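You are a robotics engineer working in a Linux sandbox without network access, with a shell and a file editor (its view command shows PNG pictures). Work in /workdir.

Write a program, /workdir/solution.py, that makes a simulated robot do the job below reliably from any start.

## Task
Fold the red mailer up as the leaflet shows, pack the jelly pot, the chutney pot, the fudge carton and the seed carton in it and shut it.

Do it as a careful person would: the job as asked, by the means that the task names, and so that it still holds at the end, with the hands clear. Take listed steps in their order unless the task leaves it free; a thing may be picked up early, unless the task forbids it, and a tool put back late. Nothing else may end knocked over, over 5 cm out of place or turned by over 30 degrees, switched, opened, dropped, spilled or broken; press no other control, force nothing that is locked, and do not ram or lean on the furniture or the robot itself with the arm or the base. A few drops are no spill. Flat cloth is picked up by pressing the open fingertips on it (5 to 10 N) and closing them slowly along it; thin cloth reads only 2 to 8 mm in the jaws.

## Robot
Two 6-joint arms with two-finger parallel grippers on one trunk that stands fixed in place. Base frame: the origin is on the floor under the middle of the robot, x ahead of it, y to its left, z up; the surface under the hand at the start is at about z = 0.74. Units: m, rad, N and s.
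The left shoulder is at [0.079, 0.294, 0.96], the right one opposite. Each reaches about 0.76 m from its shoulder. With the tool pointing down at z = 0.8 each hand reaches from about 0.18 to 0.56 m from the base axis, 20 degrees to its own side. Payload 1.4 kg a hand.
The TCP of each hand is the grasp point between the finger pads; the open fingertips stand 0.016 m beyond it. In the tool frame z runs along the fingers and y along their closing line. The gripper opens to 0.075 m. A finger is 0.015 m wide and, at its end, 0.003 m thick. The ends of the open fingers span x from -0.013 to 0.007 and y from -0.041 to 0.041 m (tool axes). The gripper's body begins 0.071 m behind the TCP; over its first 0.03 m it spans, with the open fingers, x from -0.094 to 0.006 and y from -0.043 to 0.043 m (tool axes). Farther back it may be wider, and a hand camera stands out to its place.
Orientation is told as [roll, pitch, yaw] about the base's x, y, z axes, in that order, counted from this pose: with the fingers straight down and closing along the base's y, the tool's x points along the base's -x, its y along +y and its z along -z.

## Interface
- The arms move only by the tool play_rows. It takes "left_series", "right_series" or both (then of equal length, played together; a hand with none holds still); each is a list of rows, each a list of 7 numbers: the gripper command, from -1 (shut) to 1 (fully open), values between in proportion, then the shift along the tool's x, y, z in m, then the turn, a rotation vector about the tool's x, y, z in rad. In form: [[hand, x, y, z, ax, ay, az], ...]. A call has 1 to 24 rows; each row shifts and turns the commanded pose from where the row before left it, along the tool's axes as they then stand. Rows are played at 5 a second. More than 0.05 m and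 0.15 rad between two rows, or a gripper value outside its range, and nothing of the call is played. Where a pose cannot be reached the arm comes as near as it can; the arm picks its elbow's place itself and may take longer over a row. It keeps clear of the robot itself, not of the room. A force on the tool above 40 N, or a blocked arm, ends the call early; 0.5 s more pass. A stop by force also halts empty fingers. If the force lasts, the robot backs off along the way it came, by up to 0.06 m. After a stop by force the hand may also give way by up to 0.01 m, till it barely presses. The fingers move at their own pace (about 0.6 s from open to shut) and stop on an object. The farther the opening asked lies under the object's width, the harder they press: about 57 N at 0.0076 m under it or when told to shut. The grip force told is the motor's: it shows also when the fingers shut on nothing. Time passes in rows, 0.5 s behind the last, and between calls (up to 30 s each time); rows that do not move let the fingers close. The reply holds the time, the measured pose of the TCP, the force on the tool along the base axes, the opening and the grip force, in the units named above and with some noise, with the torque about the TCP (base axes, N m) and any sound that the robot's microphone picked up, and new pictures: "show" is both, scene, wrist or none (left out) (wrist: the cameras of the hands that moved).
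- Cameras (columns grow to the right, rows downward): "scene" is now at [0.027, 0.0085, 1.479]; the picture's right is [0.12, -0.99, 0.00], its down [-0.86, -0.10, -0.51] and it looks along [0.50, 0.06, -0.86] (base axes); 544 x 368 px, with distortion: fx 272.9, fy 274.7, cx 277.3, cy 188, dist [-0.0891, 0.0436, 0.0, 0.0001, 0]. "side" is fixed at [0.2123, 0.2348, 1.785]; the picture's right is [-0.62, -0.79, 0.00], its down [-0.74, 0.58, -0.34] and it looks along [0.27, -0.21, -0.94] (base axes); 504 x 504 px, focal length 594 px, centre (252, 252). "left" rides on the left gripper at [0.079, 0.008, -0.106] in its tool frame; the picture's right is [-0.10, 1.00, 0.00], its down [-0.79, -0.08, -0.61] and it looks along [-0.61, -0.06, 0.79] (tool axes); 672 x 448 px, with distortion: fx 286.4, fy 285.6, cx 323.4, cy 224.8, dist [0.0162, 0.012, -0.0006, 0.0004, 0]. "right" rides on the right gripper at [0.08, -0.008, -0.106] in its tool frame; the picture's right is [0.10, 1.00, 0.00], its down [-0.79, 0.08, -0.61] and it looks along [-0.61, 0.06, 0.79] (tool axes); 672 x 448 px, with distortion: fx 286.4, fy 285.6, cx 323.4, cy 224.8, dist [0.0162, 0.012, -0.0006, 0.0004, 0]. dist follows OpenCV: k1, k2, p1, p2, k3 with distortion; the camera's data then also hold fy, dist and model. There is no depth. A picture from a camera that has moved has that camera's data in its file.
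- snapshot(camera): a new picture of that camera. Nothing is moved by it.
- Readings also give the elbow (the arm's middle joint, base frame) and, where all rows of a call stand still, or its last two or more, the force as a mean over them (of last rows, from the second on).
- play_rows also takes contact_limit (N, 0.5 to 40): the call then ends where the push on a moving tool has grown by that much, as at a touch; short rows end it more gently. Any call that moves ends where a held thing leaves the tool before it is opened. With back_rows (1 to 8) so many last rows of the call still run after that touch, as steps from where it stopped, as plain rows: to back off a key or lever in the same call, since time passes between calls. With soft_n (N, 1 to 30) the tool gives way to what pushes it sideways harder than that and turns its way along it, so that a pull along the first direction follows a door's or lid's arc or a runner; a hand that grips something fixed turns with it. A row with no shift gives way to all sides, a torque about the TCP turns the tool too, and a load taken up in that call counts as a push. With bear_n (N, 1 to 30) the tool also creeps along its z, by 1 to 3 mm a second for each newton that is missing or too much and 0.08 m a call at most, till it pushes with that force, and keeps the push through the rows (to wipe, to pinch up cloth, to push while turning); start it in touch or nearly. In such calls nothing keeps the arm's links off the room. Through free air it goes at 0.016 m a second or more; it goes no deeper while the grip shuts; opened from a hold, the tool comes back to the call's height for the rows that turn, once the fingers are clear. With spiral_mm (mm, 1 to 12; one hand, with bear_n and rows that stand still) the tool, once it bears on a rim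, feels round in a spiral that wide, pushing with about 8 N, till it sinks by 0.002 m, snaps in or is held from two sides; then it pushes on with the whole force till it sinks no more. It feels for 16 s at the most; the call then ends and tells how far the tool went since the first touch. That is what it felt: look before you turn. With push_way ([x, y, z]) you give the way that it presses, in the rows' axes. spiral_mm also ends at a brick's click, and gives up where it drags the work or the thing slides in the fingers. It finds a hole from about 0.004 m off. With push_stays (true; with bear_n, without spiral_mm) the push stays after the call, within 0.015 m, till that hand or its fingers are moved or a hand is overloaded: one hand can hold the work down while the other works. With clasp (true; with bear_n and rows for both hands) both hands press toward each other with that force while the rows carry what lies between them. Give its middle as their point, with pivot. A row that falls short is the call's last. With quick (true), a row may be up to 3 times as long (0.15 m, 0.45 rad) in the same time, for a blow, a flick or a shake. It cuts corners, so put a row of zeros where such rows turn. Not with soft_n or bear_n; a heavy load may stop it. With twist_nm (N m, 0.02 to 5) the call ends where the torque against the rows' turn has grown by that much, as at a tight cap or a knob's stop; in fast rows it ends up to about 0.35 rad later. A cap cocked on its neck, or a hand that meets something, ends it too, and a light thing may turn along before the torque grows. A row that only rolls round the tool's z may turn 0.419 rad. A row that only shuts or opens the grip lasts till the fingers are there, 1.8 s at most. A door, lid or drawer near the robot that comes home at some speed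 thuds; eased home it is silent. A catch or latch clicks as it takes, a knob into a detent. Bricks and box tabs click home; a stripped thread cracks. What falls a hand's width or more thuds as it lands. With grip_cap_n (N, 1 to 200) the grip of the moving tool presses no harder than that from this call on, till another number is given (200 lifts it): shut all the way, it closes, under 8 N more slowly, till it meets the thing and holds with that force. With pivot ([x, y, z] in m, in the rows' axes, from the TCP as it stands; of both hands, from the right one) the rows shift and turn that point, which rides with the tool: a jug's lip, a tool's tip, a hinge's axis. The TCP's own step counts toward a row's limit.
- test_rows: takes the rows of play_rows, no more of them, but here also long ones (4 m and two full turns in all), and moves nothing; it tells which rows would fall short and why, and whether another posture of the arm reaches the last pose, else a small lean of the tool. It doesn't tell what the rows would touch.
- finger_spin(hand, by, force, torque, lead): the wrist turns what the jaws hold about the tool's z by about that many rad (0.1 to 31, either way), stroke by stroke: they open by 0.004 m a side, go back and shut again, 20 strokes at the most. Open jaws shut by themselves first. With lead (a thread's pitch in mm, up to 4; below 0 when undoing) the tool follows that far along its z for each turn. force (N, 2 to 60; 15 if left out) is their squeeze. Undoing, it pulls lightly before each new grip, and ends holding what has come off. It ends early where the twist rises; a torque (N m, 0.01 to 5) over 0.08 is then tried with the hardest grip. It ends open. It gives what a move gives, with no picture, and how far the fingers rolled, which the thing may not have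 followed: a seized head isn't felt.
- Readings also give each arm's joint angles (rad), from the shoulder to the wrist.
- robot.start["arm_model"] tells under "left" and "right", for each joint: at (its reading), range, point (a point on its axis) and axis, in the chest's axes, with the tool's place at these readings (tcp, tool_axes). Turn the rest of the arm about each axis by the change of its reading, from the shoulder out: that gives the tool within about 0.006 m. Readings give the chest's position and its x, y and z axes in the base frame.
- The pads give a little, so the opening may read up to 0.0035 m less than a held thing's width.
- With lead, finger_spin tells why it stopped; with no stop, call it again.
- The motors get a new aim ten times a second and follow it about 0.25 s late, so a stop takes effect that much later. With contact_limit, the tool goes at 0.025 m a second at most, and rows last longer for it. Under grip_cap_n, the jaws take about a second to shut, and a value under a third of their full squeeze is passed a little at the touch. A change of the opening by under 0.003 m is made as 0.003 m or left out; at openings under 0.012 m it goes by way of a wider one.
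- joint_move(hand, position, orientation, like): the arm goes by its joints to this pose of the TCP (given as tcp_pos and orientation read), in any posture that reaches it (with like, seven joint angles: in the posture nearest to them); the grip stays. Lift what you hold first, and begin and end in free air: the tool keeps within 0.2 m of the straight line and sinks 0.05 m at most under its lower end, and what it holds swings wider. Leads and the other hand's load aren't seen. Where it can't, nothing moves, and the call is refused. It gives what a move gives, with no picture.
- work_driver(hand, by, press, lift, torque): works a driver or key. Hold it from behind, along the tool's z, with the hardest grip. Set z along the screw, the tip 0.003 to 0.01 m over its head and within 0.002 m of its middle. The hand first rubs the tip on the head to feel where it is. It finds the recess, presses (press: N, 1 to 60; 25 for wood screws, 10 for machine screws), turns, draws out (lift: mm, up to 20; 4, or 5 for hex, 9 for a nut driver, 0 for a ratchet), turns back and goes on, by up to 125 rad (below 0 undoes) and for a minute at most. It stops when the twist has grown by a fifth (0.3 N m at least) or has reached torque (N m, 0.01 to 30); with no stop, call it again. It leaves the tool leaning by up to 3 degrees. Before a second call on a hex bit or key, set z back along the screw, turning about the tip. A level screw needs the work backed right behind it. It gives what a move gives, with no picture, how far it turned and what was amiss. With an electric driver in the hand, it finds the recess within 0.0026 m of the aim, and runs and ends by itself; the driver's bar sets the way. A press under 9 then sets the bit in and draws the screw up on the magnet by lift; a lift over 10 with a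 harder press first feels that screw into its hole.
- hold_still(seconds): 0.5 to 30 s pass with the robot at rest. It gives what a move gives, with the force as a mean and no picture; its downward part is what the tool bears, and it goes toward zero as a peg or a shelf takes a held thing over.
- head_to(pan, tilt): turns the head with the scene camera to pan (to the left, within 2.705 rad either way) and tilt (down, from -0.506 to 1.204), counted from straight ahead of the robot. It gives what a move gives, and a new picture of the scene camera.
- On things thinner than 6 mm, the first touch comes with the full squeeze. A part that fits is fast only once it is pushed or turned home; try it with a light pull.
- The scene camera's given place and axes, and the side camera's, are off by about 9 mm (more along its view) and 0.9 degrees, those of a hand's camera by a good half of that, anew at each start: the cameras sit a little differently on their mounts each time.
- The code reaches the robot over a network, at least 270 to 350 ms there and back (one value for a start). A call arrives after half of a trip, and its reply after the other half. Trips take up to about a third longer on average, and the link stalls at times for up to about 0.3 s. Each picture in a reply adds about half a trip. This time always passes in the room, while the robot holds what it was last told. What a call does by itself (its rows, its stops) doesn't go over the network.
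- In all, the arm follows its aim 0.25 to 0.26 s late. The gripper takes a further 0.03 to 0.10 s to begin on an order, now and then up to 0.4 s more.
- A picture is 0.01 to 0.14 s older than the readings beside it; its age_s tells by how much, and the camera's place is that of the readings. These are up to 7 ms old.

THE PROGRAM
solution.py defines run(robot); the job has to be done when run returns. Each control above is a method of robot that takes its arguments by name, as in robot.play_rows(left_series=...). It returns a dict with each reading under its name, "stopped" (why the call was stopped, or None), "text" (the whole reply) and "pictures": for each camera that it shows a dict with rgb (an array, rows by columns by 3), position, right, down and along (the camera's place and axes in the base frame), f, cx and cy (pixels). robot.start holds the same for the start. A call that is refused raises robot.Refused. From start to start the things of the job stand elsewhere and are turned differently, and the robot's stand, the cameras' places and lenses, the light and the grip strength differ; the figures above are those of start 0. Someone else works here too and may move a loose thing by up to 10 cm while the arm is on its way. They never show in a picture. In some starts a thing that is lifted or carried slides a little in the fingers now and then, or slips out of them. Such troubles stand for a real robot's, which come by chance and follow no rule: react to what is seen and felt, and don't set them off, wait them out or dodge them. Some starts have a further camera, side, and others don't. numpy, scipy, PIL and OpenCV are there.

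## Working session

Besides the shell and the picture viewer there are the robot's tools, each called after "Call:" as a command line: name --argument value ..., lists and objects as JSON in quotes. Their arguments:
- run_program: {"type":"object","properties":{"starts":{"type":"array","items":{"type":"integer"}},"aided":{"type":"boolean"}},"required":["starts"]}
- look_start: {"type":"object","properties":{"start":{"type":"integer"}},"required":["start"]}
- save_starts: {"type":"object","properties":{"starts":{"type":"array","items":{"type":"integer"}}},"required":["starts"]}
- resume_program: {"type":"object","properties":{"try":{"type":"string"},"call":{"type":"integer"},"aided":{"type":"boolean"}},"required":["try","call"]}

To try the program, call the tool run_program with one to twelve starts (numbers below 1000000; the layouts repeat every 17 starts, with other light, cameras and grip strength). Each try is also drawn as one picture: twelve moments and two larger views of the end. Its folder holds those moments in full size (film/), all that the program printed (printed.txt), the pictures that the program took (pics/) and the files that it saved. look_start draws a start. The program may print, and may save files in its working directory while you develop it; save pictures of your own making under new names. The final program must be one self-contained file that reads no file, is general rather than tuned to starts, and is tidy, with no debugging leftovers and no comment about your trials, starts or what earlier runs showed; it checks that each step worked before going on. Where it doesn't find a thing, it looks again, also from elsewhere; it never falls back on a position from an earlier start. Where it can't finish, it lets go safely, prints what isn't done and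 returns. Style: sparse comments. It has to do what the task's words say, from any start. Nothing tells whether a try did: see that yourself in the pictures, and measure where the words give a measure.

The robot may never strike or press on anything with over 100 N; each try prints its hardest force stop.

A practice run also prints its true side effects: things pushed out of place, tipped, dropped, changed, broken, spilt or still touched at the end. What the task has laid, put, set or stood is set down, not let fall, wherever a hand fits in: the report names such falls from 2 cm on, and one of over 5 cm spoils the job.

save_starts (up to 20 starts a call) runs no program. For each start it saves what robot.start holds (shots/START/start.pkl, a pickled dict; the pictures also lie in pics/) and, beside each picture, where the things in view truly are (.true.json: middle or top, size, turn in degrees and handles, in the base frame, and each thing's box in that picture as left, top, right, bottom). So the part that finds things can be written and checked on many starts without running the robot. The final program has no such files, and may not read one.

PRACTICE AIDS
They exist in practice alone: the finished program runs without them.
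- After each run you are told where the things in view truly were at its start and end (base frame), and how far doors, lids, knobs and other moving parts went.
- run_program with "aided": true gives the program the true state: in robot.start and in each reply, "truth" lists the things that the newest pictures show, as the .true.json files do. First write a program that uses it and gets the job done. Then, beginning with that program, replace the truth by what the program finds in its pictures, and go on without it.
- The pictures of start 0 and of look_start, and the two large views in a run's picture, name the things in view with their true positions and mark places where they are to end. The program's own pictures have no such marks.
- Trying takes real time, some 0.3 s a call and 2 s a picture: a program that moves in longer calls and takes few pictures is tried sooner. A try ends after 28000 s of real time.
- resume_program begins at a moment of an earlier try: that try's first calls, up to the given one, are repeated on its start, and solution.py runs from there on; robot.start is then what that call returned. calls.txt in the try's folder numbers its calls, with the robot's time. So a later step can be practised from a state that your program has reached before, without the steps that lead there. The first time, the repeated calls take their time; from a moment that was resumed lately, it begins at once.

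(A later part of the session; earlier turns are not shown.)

```bash
cd /workdir && cat src/motion.py src/plan.py src/job.py
```

```text
TIP = vec(0, 0, .016)
OPEN = .075
PLAY = np.radians([.18, .04, .03, .03, .05, .07])
LEAD = np.radians([.17, .6, .4, .28, .37, .3]) + PLAY


def sd(deg):
    return np.sin(np.radians(deg))


def cd(deg):
    return np.cos(np.radians(deg))


def tool(tip, along, camera, at=TIP):
    """The TCP pose that puts the hand's point `at` on tip, with the fingers along and the camera toward camera."""
    z = unit(along)
    x = unit(camera - z * (z @ camera))
    R = np.c_[x, np.cross(z, x), z]
    return tip - R @ at, R


class Trouble(Exception):
    pass


class Arms:
    """Plays ways, lists of (position, axes) or (position, axes, opening), leading each joint by its friction."""

    def __init__(self, robot):
        self.robot, self.now = robot, robot.start
        self.aim, self.sent, self.lead = {}, {}, {}
        for hand in SIDE:
            self.anew(hand)
        self.gap = {h: min(OPEN, self.opening(h)) for h in SIDE}

    def anew(self, hand):
        self.lead[hand] = np.zeros(6)
        self.aim[hand], self.sent[hand] = self.pose(hand), self.reading(hand)

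    def reading(self, hand):
        return (np.array(self.now[hand + '_tcp_pos'], float),
                Rot.from_euler('xyz', self.now[hand + '_orientation']).as_matrix() @ R0)

    def joints(self, hand):
        return ik(hand, *self.reading(hand), off=AS_TOLD)[0] - PLAY * self.lead[hand] / LEAD

    def pose(self, hand):
        return fk(hand, self.joints(hand))

    def point(self, hand, at=TIP):
        p, R = self.pose(hand)
        return p + R @ at

    def opening(self, hand):
        return self.now[hand + '_finger_gap']

    def _steps(self, ways, step, turn):
        at = {h: (*self.aim[h], self.gap[h]) for h in ways}
        out = {h: [] for h in ways}
        for k in range(max(len(w) for w in ways.values())):
            to = {h: (*w[min(k, len(w) - 1)], at[h][2])[:3] for h, w in ways.items()}
            spin = {h: logr(at[h][1].T @ to[h][1]) for h in ways}
            n = max(max(np.linalg.norm(to[h][0] - at[h][0]) / step, np.linalg.norm(spin[h]) / turn) for h in ways)
            n = max(1, int(np.ceil(n - 1e-6)))
            for h in ways:
                (p, R, _), (p1, R1, gap) = at[h], to[h]
                a, b = p + R @ TIP, p1 + R1 @ TIP
                for f in np.arange(1, n + 1) / n:
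                    Rf = R @ rotv(spin[h] * f)
                    out[h].append((a + (b - a) * f - Rf @ TIP, Rf, gap))
            at = to
        return out

    def _row(self, hand, p, R, gap):
        q = ik(hand, p, R)[0]
        self.lead[hand] = np.clip(self.lead[hand] + np.clip(2 * (q - ik(hand, *self.aim[hand])[0]), -LEAD, LEAD), -LEAD, LEAD)
        (p0, A), (p1, B) = self.sent[hand], fk(hand, q + self.lead[hand], off=AS_TOLD)
        shift, spin = [v * min(1, most / (np.linalg.norm(v) + 1e-9)) for v, most in ((A.T @ (p1 - p0), .049), (logr(A.T @ B), .148))]
        self.aim[hand], self.gap[hand], self.sent[hand] = (p, R), gap, (p0 + A @ shift, A @ rotv(spin))
        return [float(a) for a in (np.clip(2 * gap / OPEN - 1, -1, 1), *shift, *spin)]

    def play(self, ways, step=.033, turn=.125, carrying=False, **options):
        """True if every row was played."""
        steps, k = self._steps(ways, step, turn), 0
        while k < len(next(iter(steps.values()))):
            series = {h + '_series': [self._row(h, *r) for r in rows[k:k + 24]] for h, rows in steps.items()}
            self.now = self.robot.play_rows(**series, **options)
            k += 24
            if self.now['stopped'] or 'out of reach' in self.now['text']:
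                for h in ways:
                    self.anew(h)
                slip = re.search(r'in row (\d+)[^:]*: the held thing left', self.now['text'])
                if carrying or not slip:
                    return False
                k += int(slip[1]) - 25
        return True

    def settle(self, *hands, within=.002, **options):
        """Makes up, in free air, for what the hands stand off their aims."""
        for _ in range(2):
            off = {h: self.aim[h] for h in hands
                   if np.linalg.norm(self.aim[h][0] + self.aim[h][1] @ TIP - self.point(h)) > within}
            if not off:
                return
            for h in off:
                self.aim[h], self.sent[h] = self.pose(h), fk(h, self.joints(h) + self.lead[h], off=AS_TOLD)
            self.play({h: [to, to] for h, to in off.items()}, **options)

    def move(self, hand, *way, **options):
        return self.play({hand: list(way)}, **options)

    def swing(self, hand, *corners):
        """A way through sets of joint angles, along which the joints turn evenly."""
        q0, way = ik(hand, *self.aim[hand])[0], []
        for q1 in corners:
            Q = np.linspace(q0, q1, 9)
            p, R = fk(hand, Q)
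            steps = np.linalg.norm(np.diff(p, axis=0), axis=1) / .031, [np.linalg.norm(logr(A.T @ B)) / .12 for A, B in zip(R, R[1:])]
            way += list(zip(*fk(hand, np.linspace(q0, q1, int(8 * np.max(steps)) + 2)[1:]))) + [fk(hand, q1)]
            q0 = q1
        return way

    def raised(self, hand, by):
        p, R = self.pose(hand)
        return p + UP * by, R

    def push(self, hand):
        """The force that the fingertips put on things, from how far the joints lag."""
        q = self.joints(hand)
        trust = 1 / vec(.45, 1.2, .6, .07, .07, .05)
        J = jacobian(hand, q, self.point(hand))[:3].T * trust[:, None]
        return np.linalg.lstsq(J, KP * (ik(hand, *self.sent[hand], off=AS_TOLD)[0] - self.lead[hand] - q) * trust, rcond=None)[0]


# Solids are boxes with rounded edges: middle, axes, half sizes, rounding.
TOP = (vec(.6, 0, TABLE - .1), np.eye(3), vec(.45, .9, .1), 0)
TRUNK = (vec(.03, 0, .885), np.eye(3), vec(.13, .4, .045), .012)
NEIGHBOURS = [(vec(.5, s * .95, TABLE), np.eye(3), vec(.5, .28, .15), 0) for s in (1, -1)]
LINKS = ((2, 3, .045), (3, 4, .04))
LEVER = vec(.42, .42, .36, .25, .2, .12)
MARGIN = .02


def bounds(points, R, rounding=0.):
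    low, high = (points @ R).min(0), (points @ R).max(0)
    return R @ (low + high) / 2, R, (high - low) / 2, rounding


def panel_solids(m):
    out = {}
    for name, (R, t) in frames(m.ang).items():
        flat = np.array([(u, v, w) for u, v in PANELS[name][3] for w in (0, CARD)])
        out[name] = bounds(m.world(flat @ R.T + t), m.R @ R)
    return out


def good_solid(name, at, yaw):
    size = vec(*GOODS[name][0])
    return at + UP * size[2] / 2, rz(yaw), size / 2, 0


def leaflet_solid(foot):
    across = unit(np.r_[foot[1] - foot[0], 0])
    slope = unit(np.cross(across, UP) + UP)
    ends = np.c_[foot, [TABLE, TABLE]] + np.outer((-.02, .02), across)
    return bounds(np.r_[ends, ends + .35 * slope], np.c_[slope, across, np.cross(slope, across)], .004)


def arm_solids(hand, q, gap):
    """An arm as the other one must avoid it; the robot itself keeps the two further apart than they could be."""
    p, R, links = fk(hand, q, True)
    out = [bounds(hull, R, .004 if k < 4 else .018) for k, hull in enumerate(hand_hulls(p, R, gap))]
    for i, j, radius in ((1, 2, .05), *LINKS):
        along = unit(links[j][0] - links[i][0])
        axes = np.c_[along, links[1][1], np.cross(along, links[1][1])]
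        out.append(bounds(np.array([links[i][0], links[j][0]]), axes, radius + .018))
    return out


def hand_points(gap):
    out = []
    for hull in hand_hulls(np.zeros(3), np.eye(3), gap):
        grid = hull.reshape(2, 2, 2, 3)
        for axis in range(3):
            ends = np.moveaxis(grid, axis, 0)
            n = int(np.linalg.norm(ends[1] - ends[0], axis=-1).max() / .027) + 2
            grid = np.moveaxis(np.linspace(ends[0], ends[1], n), 0, axis)
        out.append(grid.reshape(-1, 3))
    return np.vstack(out)


class Space:
    """The room that a hand has among solids; load: points of what it holds, in the tool's frame."""

    def __init__(self, hand, gap, solids, load=()):
        self.hand, self.points = hand, np.vstack([hand_points(gap), *load])
        self.radii = np.r_[np.full(len(self.points), .002), np.repeat([r for *_, r in LINKS], 6)]
        self.middle, self.axes, self.half, self.rounding = map(np.array, zip(*solids))

    def gaps(self, Q):
        """The distance from each solid, for each set of joint angles."""
        p, R, links = fk(self.hand, Q, True)
        arm = [np.linspace(links[i][0], links[j][0], 6, axis=1) for i, j, _ in LINKS]
        pts = np.concatenate([p[:, None] + self.points @ R.transpose(0, 2, 1), *arm], 1).astype(np.float32)
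        out = []
        for middle, axes, half in zip(self.middle, self.axes, self.half):
            beyond = np.maximum(np.abs((pts - middle) @ axes) - half, 0)
            out.append((np.sqrt(np.einsum('...i,...i', beyond, beyond)) - self.radii).min(1))
        return np.array(out).T - self.rounding

    def room(self, *poses):
        """The least room, in m, that the hand has at these poses; a joint's end counts too."""
        Q, free = zip(*[ik(self.hand, *pose[:2]) for pose in poses])
        return min(self.gaps(np.array(Q)).min(), .2 * (min(free) - .02))

    def route(self, q0, q1):
        """The corners of a short free way in joint space, or None. Near its ends it may pass closer."""
        hand, ends, rng = self.hand, np.array([q0, q1]), np.random.default_rng(0)
        tight, tips = self.gaps(ends), fk(hand, ends)[0]
        tight = np.minimum(.7 * tight, tight - .001)

        def free(Q):
            gone = np.linalg.norm(fk(hand, Q)[0][:, None] - tips, axis=2)
            need = np.minimum((tight + .25 * gone[..., None]).min(1), MARGIN)
            return (self.gaps(Q) > need).all(1)

        def clear(a, b):
            Q = np.linspace(a, b, int(np.linalg.norm((b - a) * LEVER) / .012) + 3)[1:-1]
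            return free(Q[len(Q) // 8::4]).all() and free(Q).all()

        if clear(q0, q1):
            return [q1]
        nodes = [q0, q1]
        for p, R in zip(*fk(hand, ends)):
            for way in (UP, -R[:, 2], unit(UP - R[:, 2]), vec(0, SIDE[hand], .3)):
                nodes += [q for q, room in (ik(hand, p + way * d, R) for d in (.03, .07, .12)) if room > .03]
        for spread in (.06, .11, .18):
            Q = q0 + (q1 - q0) * rng.uniform(0, 1, (250, 1)) + rng.normal(0, spread, (250, 6)) / LEVER * (1, .7, .7, .7, .7, .4)
            Q = Q[((Q > Q_LO + .06) & (Q < Q_HI - .06)).all(1) & (Q[:, 2] > .55)]
            nodes = np.r_[nodes, Q]
            nodes = np.r_[ends, nodes[2:][free(nodes[2:])]]
            cost = np.linalg.norm((nodes[:, None] - nodes) * LEVER, axis=2) + .04
            known = set()
            for _ in range(500):
                before = dijkstra(cost, indices=1, return_predecessors=True)[1]
                path = [0]
                while before[path[-1]] >= 0:
                    path.append(before[path[-1]])
                if path[-1] != 1:
                    break
                for i, j in sorted(zip(path, path[1:]), key=min):
                    if (i, j) not in known and not clear(nodes[i], nodes[j]):
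                        cost[i, j] = cost[j, i] = 0
                        break
                    known.add((i, j))
                else:
                    return list(nodes[path[1:]])
        return None


OTHER = {'left': 'right', 'right': 'left'}
# The fingertips' x, y toward the hand's side and height; where the fingers come from (0: that side, 90: the robot),
# their tilt, and where the camera points.
ASIDE = (.24, .54, .22, 150, 12, 150)
SURVEY = ((.33, .17, .19, 0, 0, 90), (.42, .2, .17, 20, 15, 0), (.4, .2, .1, 0, 40, 0), (.42, -.02, .11, 10, 45, 0),
          (.38, 0, .1, 20, 15, 10), (.36, .15, .12, 45, 30, 45), (.43, -.03, .12, 70, 35, 70), (.41, .03, .1, 90, 28, 90),
          (.38, .13, .11, 90, 25, 90), (.37, .16, .09, 0, 45, 90), (.44, .14, .1, 10, 25, 60), (.27, .2, .1, 10, 10, 10))


def leaning(out, tilt):
    """The direction of fingers that come from the side `out`, tilted from the vertical."""
    return -out * sd(tilt) - UP * cd(tilt)


def stance(hand, x, y, z, source, tilt, camera):
    out, camera = [vec(-sd(a), SIDE[hand] * cd(a), 0) for a in (source, camera)]
    return tool(vec(x, SIDE[hand] * y, TABLE + z), leaning(out, tilt), camera)


class Job:
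    def __init__(self, robot):
        self.robot, self.arms = robot, Arms(robot)
        self.box, self.table, self.goods, self.packed = None, None, {}, []

    def view(self, camera):
        return View(camera, self.robot.snapshot(camera=camera)['pictures'][camera], self.arms)

    def wait(self, seconds):
        self.arms.now = self.robot.hold_still(seconds=seconds)

    def pose(self, tip, along, camera, at=TIP):
        """A hand pose given in the mailer's frame."""
        m = self.box
        return tool(m.world(tip), m.R @ np.asarray(along, float), m.R @ np.asarray(camera, float), at)

    def space(self, hand, gap=None, without=(), load=()):
        a, other = self.arms, OTHER[hand]
        things = {name: good_solid(name, *place) for name, place in self.goods.items()}
        things.update(panel_solids(self.box) if self.box else {})
        solids = [TOP, TRUNK, *NEIGHBOURS] + [solid for name, solid in things.items() if name not in without]
        solids += [leaflet_solid(self.table.foot)] if self.table else []
        solids += arm_solids(other, a.joints(other), a.opening(other)) if other not in without else []
        return Space(hand, a.opening(hand) if gap is None else gap, solids, load)

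    def travel(self, hand, pose, **known):
        """Takes the hand to a pose round all that stands in the way. Its fingers close first, or open last."""
        a = self.arms
        gap = min(a.gap[hand], pose[2]) if len(pose) > 2 else a.gap[hand]
        for _ in range(2):
            corners = self.space(hand, None if 'load' in known else gap, **known).route(a.joints(hand), ik(hand, *pose[:2])[0])
            if corners is None:
                raise Trouble(f'the {hand} hand finds no free way')
            way = [(*p, gap) for p in [a.aim[hand]] * (gap < a.gap[hand] - .02) + a.swing(hand, *corners)]
            if a.move(hand, *way, *[pose] * (3 if len(pose) > 2 and pose[2] > gap + .003 else 1), carrying='load' in known):
                return
            if 'load' in known:
                break
        raise Trouble(f'the {hand} hand was stopped on its way')

    def until(self, done, act, failure, tries=3):
        for _ in range(tries):
            if done():
                return
            act()
        if not done():
            raise Trouble(failure)

    def views(self):
        near = [hand for hand in SIDE if np.linalg.norm(self.arms.point(hand) - self.box.o) < .4]
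        return [self.view(camera) for camera in ['scene'] + near]

    def look_at_blank(self):
        views = self.views()
        for guess in (self.box, find_blank(views[0]) or self.box):
            m = fit(guess, views[:1], dict(x=.04, y=.04, yaw=15), (30, 16, 8, 4))
            m = fit(m, views, dict(x=.01, y=.01, yaw=3))
            print('blank', m.hits.sum(), m.tried.sum())  #D
            if m.hits.sum() > max(60, .4 * m.tried.sum()):
                self.box = m
                return
        self.aside()
        view = self.overview()
        self.box = fit(self.box, [view], dict(x=.02, y=.02, yaw=4))

    def aside(self, *hands):
        for hand in hands or SIDE:
            self.travel(hand, stance(hand, *ASIDE))

    def overview(self):
        """Finds the flat blank and the table with the head's camera."""
        for pan, tilt in ((0, 1.), (.3, 1.1), (-.3, .85)):
            self.robot.head_to(pan=pan, tilt=tilt)
            view = self.view('scene')
            blank = find_blank(view)
            if blank:
                self.box, self.table = blank, Table(view)
                return view
        raise Trouble('the flat mailer is not to be seen')

    def calibrate(self):
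        """Finds the errors of arms and cameras from many views of the flat blank."""
        self.aside()
        for _ in range(3):
            views, before = [self.overview()], self.box
            for hand in SIDE:
                for place in SURVEY:
                    pose = (*stance(hand, *place), OPEN)
                    if self.space(hand, OPEN).room(pose) > .005:
                        self.travel(hand, pose)
                        views.append(self.view(hand))
                self.aside(hand)
            views.append(self.overview())
            if np.linalg.norm(self.box.o - before.o) > .012 or abs(wrap(self.box.yaw - before.yaw, 180)) > 5:
                continue
            tips = {hand: fingertips([v for v in views if v.name == hand]) for hand in SIDE}
            tips = {hand: px for hand, px in tips.items() if px is not None}
            self.box = fit(self.box, views, dict(x=.03, y=.03, yaw=4), (48, 32, 20, 12, 6, 3), tips)
            for hand in SIDE:
                self.arms.anew(hand)
            if self.box.hits.sum() > .45 * self.box.tried.sum():
                self.table = Table(views[-1])
                return
        raise Trouble('the cameras do not agree on where the mailer is')
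```

```bash
cd /workdir && cat src/goods.py src/drag.py src/fold.py
```

```text
GRASP = vec(-.002, 0, .008)
# Each good's place in the tray and the tilt of the fingers that set it there.
SLOTS_IN_TRAY = {'jelly pot': ((-.046, .027), 33), 'chutney pot': ((-.046, -.02), 25),
                 'fudge carton': ((.052, .004), 28), 'seed carton': ((.003, .004), 28)}


def gripping(name, at, heading, tilt, up=0.):
    """The hand at a good that stands on `at`, its fingers pointing toward heading and its camera back."""
    ahead = vec(cd(heading), sd(heading), 0)
    return tool(at + UP * (.004 + .45 * GOODS[name][0][2] + up), leaning(-ahead, tilt), -ahead, GRASP)


def bearing(hand, at):
    return np.degrees(np.arctan2(at[1] - .3 * SIDE[hand], at[0] - .06))


class Handling(Job):
    def find_goods(self, *wanted):
        """Looks for the goods that are not packed yet, from further places while a wanted one is missing."""
        names, self.goods = [name for name in GOODS if name not in self.packed], {}
        looks = [('scene', None)] + [(hand, (x, y, .18, 90, tilt, 90)) for x, y, tilt in ((.36, .42, 5), (.5, .25, 15), (.3, .2, 0)) for hand in SIDE]
        for camera, place in looks:
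            if place:
                self.travel(camera, (*stance(camera, *place), OPEN))
            for name, (at, yaw) in find_goods(self.view(camera), self.table, names).items():
                if all(np.linalg.norm(at - other) > .036 for other, _ in self.goods.values()):
                    self.goods.setdefault(name, (at, yaw))
            if place:
                self.aside(camera)
            if all(name in self.goods for name in wanted or names):
                return
        raise Trouble('not to be seen: ' + ', '.join(name for name in names if name not in self.goods))

    def grips(self, name, tilts, crosswise=False):
        """The ways to grip a good, best first: hand, heading, tilt and the width between the jaws."""
        (at, yaw), (length, width, _), out = self.goods[name], GOODS[name][0], []
        hand = 'left' if at[1] > 0 else 'right'
        radial = bearing(hand, at)
        if 'pot' in name:
            ways = [(radial + turn, width) for turn in range(-105, 106, 15)]
        else:
            ways = [(yaw + turn, length if turn % 180 else width) for turn in range(0, 360, 90 if crosswise else 180)]
        for heading, size in ways:
            space = self.space(hand, min(OPEN, size + .028), without=(name,))
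            for tilt in tilts:
                room = space.room(*[gripping(name, at, heading, tilt, up) for up in (.012, .04, .07)])
                if room > .003:
                    out.append((min(room, .012) - 4e-5 * (abs(wrap(heading - radial, 180)) + abs(tilt - 20)) - .3 * (size - width), hand, heading, tilt, size))
        return [way[1:] for way in sorted(out, reverse=True)]

    def take(self, name, hand, heading, tilt, size):
        """True if the good is in the hand and lifted; False if it was not where it had been seen."""
        a, (at, yaw), gap = self.arms, self.goods[name], min(OPEN, size + .028)
        self.travel(hand, (*gripping(name, at, heading, tilt, .06), gap))
        miss, at, turned = match_good(self.view(hand), name, at)
        turn = wrap(turned - yaw, 90)
        print(name, 'miss', miss, at - self.goods[name][0], turn, heading, tilt)  #D
        if miss > .35 or abs(turn) > 12 or np.abs(at - self.goods[name][0]).max() > .017:
            return False
        self.goods[name] = at, yaw + turn

        def over(up, gap):
            return (*gripping(name, at, heading + turn, tilt, up), gap)

        a.move(hand, over(.045, gap))
        a.settle(hand)
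        if a.move(hand, over(0, gap), over(0, gap), step=.015):
            a.move(hand, *[over(0, 0)] * 3, grip_cap_n=14)
            say(self, 'gripped', [hand])  #D
            if abs(a.opening(hand) - size) < .006 and a.move(hand, over(.025, 0), over(.025, 0), step=.015, carrying=True):
                del self.goods[name]
                return True
        a.move(hand, *[(*a.pose(hand), OPEN)] * 3, over(.07, OPEN), grip_cap_n=200)
        return False

    def carry(self, name, hand, tilt, size, at, heading, high):
        """Sets the held good down on `at`, coming from that high. True if it stayed in the hand till then."""
        a, (length, width, height) = self.arms, GOODS[name][0]
        p, R = gripping(name, np.zeros(3), 0, tilt)
        load = [(vec(x * (length + width - size), y * size, z * height) / 2 - p) @ R for x in (-1, 0, 1) for y in (-1, 0, 1) for z in (0, 2)]

        def over(up, gap=0.):
            return (*gripping(name, at, heading, tilt, up), gap)

        try:
            self.travel(hand, over(high), load=load)
        except Trouble:
            if a.opening(hand) > size - .012:
                raise
        a.settle(hand, carrying=True)
        held = a.opening(hand) > size - .012 and a.move(hand, over(.015), over(-.002), over(-.002), step=.015, carrying=True)
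        say(self, 'down', [hand])  #D
        a.move(hand, *[(*a.pose(hand), size + .009)] * 3, grip_cap_n=200)
        a.move(hand, a.raised(hand, max(high + .015, .05) if held else .01), step=.025)
        return held

    def in_the_way(self, at):
        return (at[0] < .66 and abs(at[1]) < .425) or np.linalg.norm(at - self.box.o) < .34

    def parking(self, name, hand, tilt, size):
        """A free place at the side, and the hand's heading there."""
        start, width, out = self.goods[name][0], GOODS[name][0][1], []
        space = self.space(hand, size + .009, without=(name,))
        for x in np.arange(.3, .56, .025):
            for y in np.arange(.45, .58, .025):
                at = vec(x, y * SIDE[hand], TABLE)
                free = min([.11] + [np.linalg.norm(at - other) for n, (other, _) in self.goods.items() if n != name])
                if self.table.holds(at, .055) and not self.in_the_way(at) and free > .085:
                    for turn in (0, -25, 25) if size == width else (-90, 90, -65, 65):
                        heading = bearing(hand, at) + turn
                        cost = np.linalg.norm(at - (.4, .46 * SIDE[hand], TABLE)) + .2 * np.linalg.norm(at - start) - 2 * free + 1e-3 * abs(turn)
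                        out.append((cost, at, heading))
        for _, at, heading in sorted(out, key=lambda o: o[0]):
            if space.room(*[gripping(name, at, heading, tilt, up) for up in (.012, .05)]) > .006:
                return at, heading
        return None

    def park(self, name):
        """Moves a good to the side, where it is easy to take again."""
        for hand, heading, tilt, size in self.grips(name, (10, 20, 30, 40, 47), crosswise=True):
            place = self.parking(name, hand, tilt, size)
            if place:
                if self.take(name, hand, heading, tilt, size):
                    self.carry(name, hand, tilt, size, *place, .025)
                self.aside(hand)
                return True
        return False

    def make_room(self):
        for _ in range(10):
            self.look_at_blank()
            self.find_goods()
            names = [name for name, (at, _) in self.goods.items() if self.in_the_way(at)]
            if not names:
                return
            if not any(self.park(name) for name in sorted(names, key=lambda n: -abs(self.goods[n][0][1]))):
                break
        raise Trouble('the goods cannot be moved out of the way')


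def _blank_depth(cell=.002):
    mask = np.zeros((260, 260), np.uint8)
    for *_, poly in PANELS.values():
        cv2.fillPoly(mask, [np.round((poly + (.26, .16)) / cell).astype(np.int32)], 1)
    return cv2.distanceTransform(mask, cv2.DIST_L2, 5) * cell


DEPTH = _blank_depth()


def depth_on_blank(uv):
    i = np.clip(np.round((uv[..., :2] + (.26, .16)) / .002).astype(int), 0, 259)
    return DEPTH[i[..., 1], i[..., 0]]


def pressing(hand, tip):
    out = vec(tip[0] - .06, tip[1] - .3 * SIDE[hand], 0)
    far = np.clip((np.linalg.norm(out) - .4) / .15, 0, 1)
    return tool(tip, vec(0, -.25 * SIDE[hand], -1) + .5 * far * unit(out), -U)


class Dragging(Handling):
    def overlap(self, m):
        """How far a flat blank would reach into the leaflet."""
        rim = m.world(np.c_[EDGE_AT, 0 * EDGE_PANEL])
        return (rim[:, 0] - self.table.far(rim[:, 1])).max()

    def strokes(self, shift, turn):
        """Two fingertip paths that drag the blank by shift and turn; the tips slip, so they go twice as far."""
        m, n = self.box, 6
        grid = np.array([(u, v, 0) for u in np.arange(-.21, .22, .02) for v in np.arange(-.1, .28, .02)])
        path = [m.world(grid[depth_on_blank(grid) > .012])]
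        ok = np.ones(len(path[0]), bool)
        for i in range(n):
            o = m.o + shift * i / n
            path.append((path[-1] - o) @ rz(2 * turn / n).T + o + 2 * shift / n)
            after = Mailer(m.o + shift * (i + 1) / n, m.yaw + turn * (i + 1) / n)
            ok &= depth_on_blank(after.local(path[-1])) > .015
        path = np.array(path)
        ok &= self.table.holds(path, .02).all(0) & (np.linalg.norm(path[-1] - path[0], axis=1) < .2)
        can = {}
        for hand in SIDE:
            space = self.space(hand, 0, without=(*NAMES, OTHER[hand]))
            can[hand] = path[:, [k for k in np.flatnonzero(ok) if (path[:, k, 1] * SIDE[hand]).min() > -.15 and
                                 space.room(*[pressing(hand, p + UP * .03) for p in path[::3, k]]) > .012]]
            if not can[hand].size:
                return None
        d = can['left'][:, :, None] - can['right'][:, None]
        apart = np.linalg.norm(d, axis=3).min(0)
        centre = np.linalg.norm((can['left'][0, :, None] + can['right'][0, None]) / 2 - m.world((0, .05, 0)), axis=2)
        score = np.where((d[..., 1].min(0) > .12) & (apart > .17), np.minimum(apart, .26) - .5 * centre, -1)
        i, j = np.unravel_index(score.argmax(), score.shape)
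        return None if score[i, j] < 0 else {'left': can['left'][:, i], 'right': can['right'][:, j]}

    def drag(self):
        """Drags the flat blank to the middle, with its lid toward the left or the right."""
        a, yaw = self.arms, 0 if abs(wrap(self.box.yaw, 180)) < 90 else 180
        goal = Mailer((.395, -.02 * cd(yaw), TABLE), yaw)
        goal = goal.moved(x=min(0, -self.overlap(goal) - .01))
        for _ in range(14):
            m = self.box
            shift, turn = goal.o - m.o, wrap(yaw - m.yaw, 180)
            say(self, f'drag {shift} {turn:.0f}', [])  #D
            if np.linalg.norm(shift) < .012 and abs(turn) < 4:
                return
            for part in (1, .75, .55, .4, .3, .2, .12):
                over = max(self.overlap(m.moved(*shift[:2] * part * f, turn * part * f)) + .008 for f in (.5, .75, 1))
                step = shift * part - U * max(0, 1.5 * over)
                paths = self.strokes(step, turn * part)
                if paths:
                    break
            else:
                raise Trouble('no way to drag the blank')
            a.play({h: a.swing(h, ik(h, *pressing(h, p[0] + UP * .05))[0]) + [(*pressing(h, p[0] + UP * .03), 0)] * 2 for h, p in paths.items()})
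            ways = {}
            for h, p in paths.items():
                end = p[-1] + .012 * unit(p[-1] - p[-2])
                ways[h] = [pressing(h, q - UP * .009) for q in (*p[:-1], end)] + [pressing(h, p[-1] + UP * .07)]
            a.play(ways, step=.015)
            self.box = m.moved(*step[:2], turn * part)
            self.look_at_blank()
        raise Trouble('the blank does not come into place')


def behind(out, hinge, r, angle, off=0.):
    """A point at r from a hinge of the base, off behind a wall that stands at this angle."""
    return out * (hinge + r * cd(angle) + off * sd(angle)) + UP * (CARD / 2 + r * sd(angle) - off * cd(angle))


class Folding(Dragging):
    """Raises the front and back walls while the blank lies crosswise."""

    def crosswise(self):
        """The hand at the front wall, the hand at the lid, and the way to the robot in the mailer's frame."""
        return ('right', 'left', -U) if cd(self.box.yaw) > 0 else ('left', 'right', U)

    def pad(self, out, side, tip, tilt, gap=.07, forward=0, finger=1):
        """The open hand with its outer (1) or inner (-1) fingertip at tip."""
        along = leaning(out, tilt) * cd(forward) - side * sd(forward)
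        return (*self.pose(tip + finger * (UP * sd(tilt) - out * cd(tilt)) * gap / 2, along, side), gap)

    def pushing(self, hand, pose, tip, force):
        """The command for a pose in which the hand pushes at tip with that force, both in the mailer's frame."""
        return (*loaded(hand, *pose[:2], self.box.world(tip), self.box.R @ force), *pose[2:])

    def hold(self, hand, tip, along, camera, force=17, high=.04):
        a = self.arms
        self.travel(hand, (*self.pose(tip + UP * high, along, camera), 0))
        a.move(hand, self.pose(tip + UP * (high - .025), along, camera))
        a.settle(hand)
        at = self.pose(tip, along, camera)
        a.move(hand, at, self.pushing(hand, at, tip, -UP * force), step=.01)
        say(self, 'hold', [hand])  #D

    def release(self, hand, by=.05):
        a = self.arms
        a.move(hand, a.raised(hand, .004), a.raised(hand, by), step=.02)

    def tuck_end(self):
        R, t = frames(self.box.ang)['tuck']
        return R @ vec(0, .2845, 0) + t

    def prise(self):
        """Lifts the lid by friction on its far edge till its creases keep it off the table."""
        a, (_, hand, near) = self.arms, self.crosswise()

        def at(beyond, angle, up=0., along=0., down=0.):
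            tip = behind(V, .059, .2255 + beyond, angle, CARD / 2) + UP * up
            return self.pushing(hand, self.pad(V, near, tip, 16 - 1.3 * angle), tip, -along * (V * cd(angle) + UP * sd(angle)) - down * UP)

        self.travel(hand, at(.012, 0, .04))
        a.move(hand, at(.012, 0, .012))
        a.settle(hand)
        a.move(hand, at(.012, 0, down=3), at(-.012, 0, down=3), at(-.005, 0, along=6, down=4), step=.006)
        say(self, 'push', [hand])  #D
        a.move(hand, *[at(-.005, x, along=6) for x in np.linspace(0, 32, 9)], step=.012)
        say(self, 'up', [hand])  #D
        self.wait(3)
        a.move(hand, at(.025, 32), step=.02)
        self.look(back=3, lid=2)
        say(self, 'prised', [hand])  #D

    def raise_lid(self):
        a, (f, b, near) = self.arms, self.crosswise()
        self.hold(f, vec(0, -.025, CARD), leaning(-V, 47), near)
        self.look()
        self.until(lambda: self.tuck_end()[2] > .006, self.prise, 'the lid does not come off the table')
        self.travel(b, self.pad(V, near, V * .31 + UP * .04, 48))
        a.move(b, self.pad(V, near, V * .303 + UP * .012, 48))
        a.settle(b)
        a.move(b, self.pad(V, near, V * .303, 48), self.pad(V, near, V * .25, 48), step=.008)
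        say(self, 'under', [b])  #D
        arc = [self.pad(V, near, behind(V, .059, .19, x, .003), min(48, 98 - .8 * x)) for x in range(10, 91, 10)]
        a.move(b, *arc, step=.025)
        self.wait(4)
        say(self, 'raised', [b])  #D
        a.move(b, *arc[:3:-1], self.pad(V, near, behind(V, .059, .26, 45), 45), step=.025)
        self.release(f, .03)
        self.look(back=33, lid=10)
        say(self, 'out', [b])  #D

    def front_wall(self):
        """Tips the blank by its lid, gets a finger under the front wall and folds that over."""
        a, (f, b, near) = self.arms, self.crosswise()

        def on_lid(angle):
            return (*self.pose(behind(V, .059, .15, angle, -.005), leaning(V, 25) - .2 * near, near), 0)

        def low(tip):
            return (*self.pose(tip, leaning(-V, 55), near), 0)

        def under(r, angle):
            return low(behind(-V, .059, r, angle, .005))

        self.travel(f, low(vec(0, -.15, .03)))
        a.move(f, low(vec(0, -.15, .012)))
        self.travel(b, on_lid(75))
        a.move(b, *[on_lid(x) for x in (60, 45, 30, 15)], step=.015)
        say(self, 'tipped')  #D
        self.look(base=25)
        a.move(f, low(vec(0, -.082, .008)), step=.015)
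        a.move(b, *[on_lid(x) for x in (30, 50, 75)], step=.015)
        self.look(base=10)
        self.hold(b, vec(0, .003, CARD), leaning(V, 25) - .15 * near, near, high=.06)
        self.look(base=0, front=25)
        a.move(f, *[under(.042, x) for x in range(15, 151, 15)], step=.01)
        say(self, 'over')  #D
        self.wait(6)
        a.move(f, under(.042, 120), under(.042, 90), under(.045, 60), under(.09, 40), step=.012)
        self.release(b, .09)
        self.look(front=80)
        say(self, 'front')  #D

    def back_wall(self):
        a, (f, b, near) = self.arms, self.crosswise()

        def under(r, angle, tilt):
            return (*self.pose(behind(V, .059, r, angle, .005), leaning(V, tilt), near), 0)

        def block(v, z):
            return (*self.pose(vec(0, v, z), leaning(-V, 55), near), 0)

        if self.box.ang['back'] < 55:
            self.travel(b, under(.25, 22, 55))
            a.move(b, under(.13, 30, 55))
            self.look(base=0, back=40)
            self.hold(f, vec(0, .01, CARD), leaning(-V, 25) - .15 * near, near, high=.06)
            self.look(base=0)
            a.move(b, under(.11, 55, 55), under(.1, 75, 52), under(.09, 100, 42), under(.09, 108, 40), step=.015)
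            self.wait(3)
            say(self, 'second')  #D
            a.move(b, under(.1, 75, 52), under(.11, 50, 55), step=.015)
            self.release(f, .08)
            self.look(back=55)
        else:
            self.travel(b, under(.11, 50, 55))
        self.travel(f, block(-.095, .02))
        a.move(f, block(-.067, .008))
        say(self, 'block')  #D
        a.move(b, *[under(.06, x, np.clip(130 - .8 * x, 15, 52)) for x in (80, 100, 125, 145, 162)], step=.012)
        self.wait(6)
        say(self, 'waited')  #D
        a.move(b, under(.06, 125, 30), under(.07, 90, 45), under(.11, 55, 55), step=.015)
        a.move(f, block(-.12, .04))
        self.look(back=82, lid=8)
        say(self, 'back')  #D
```

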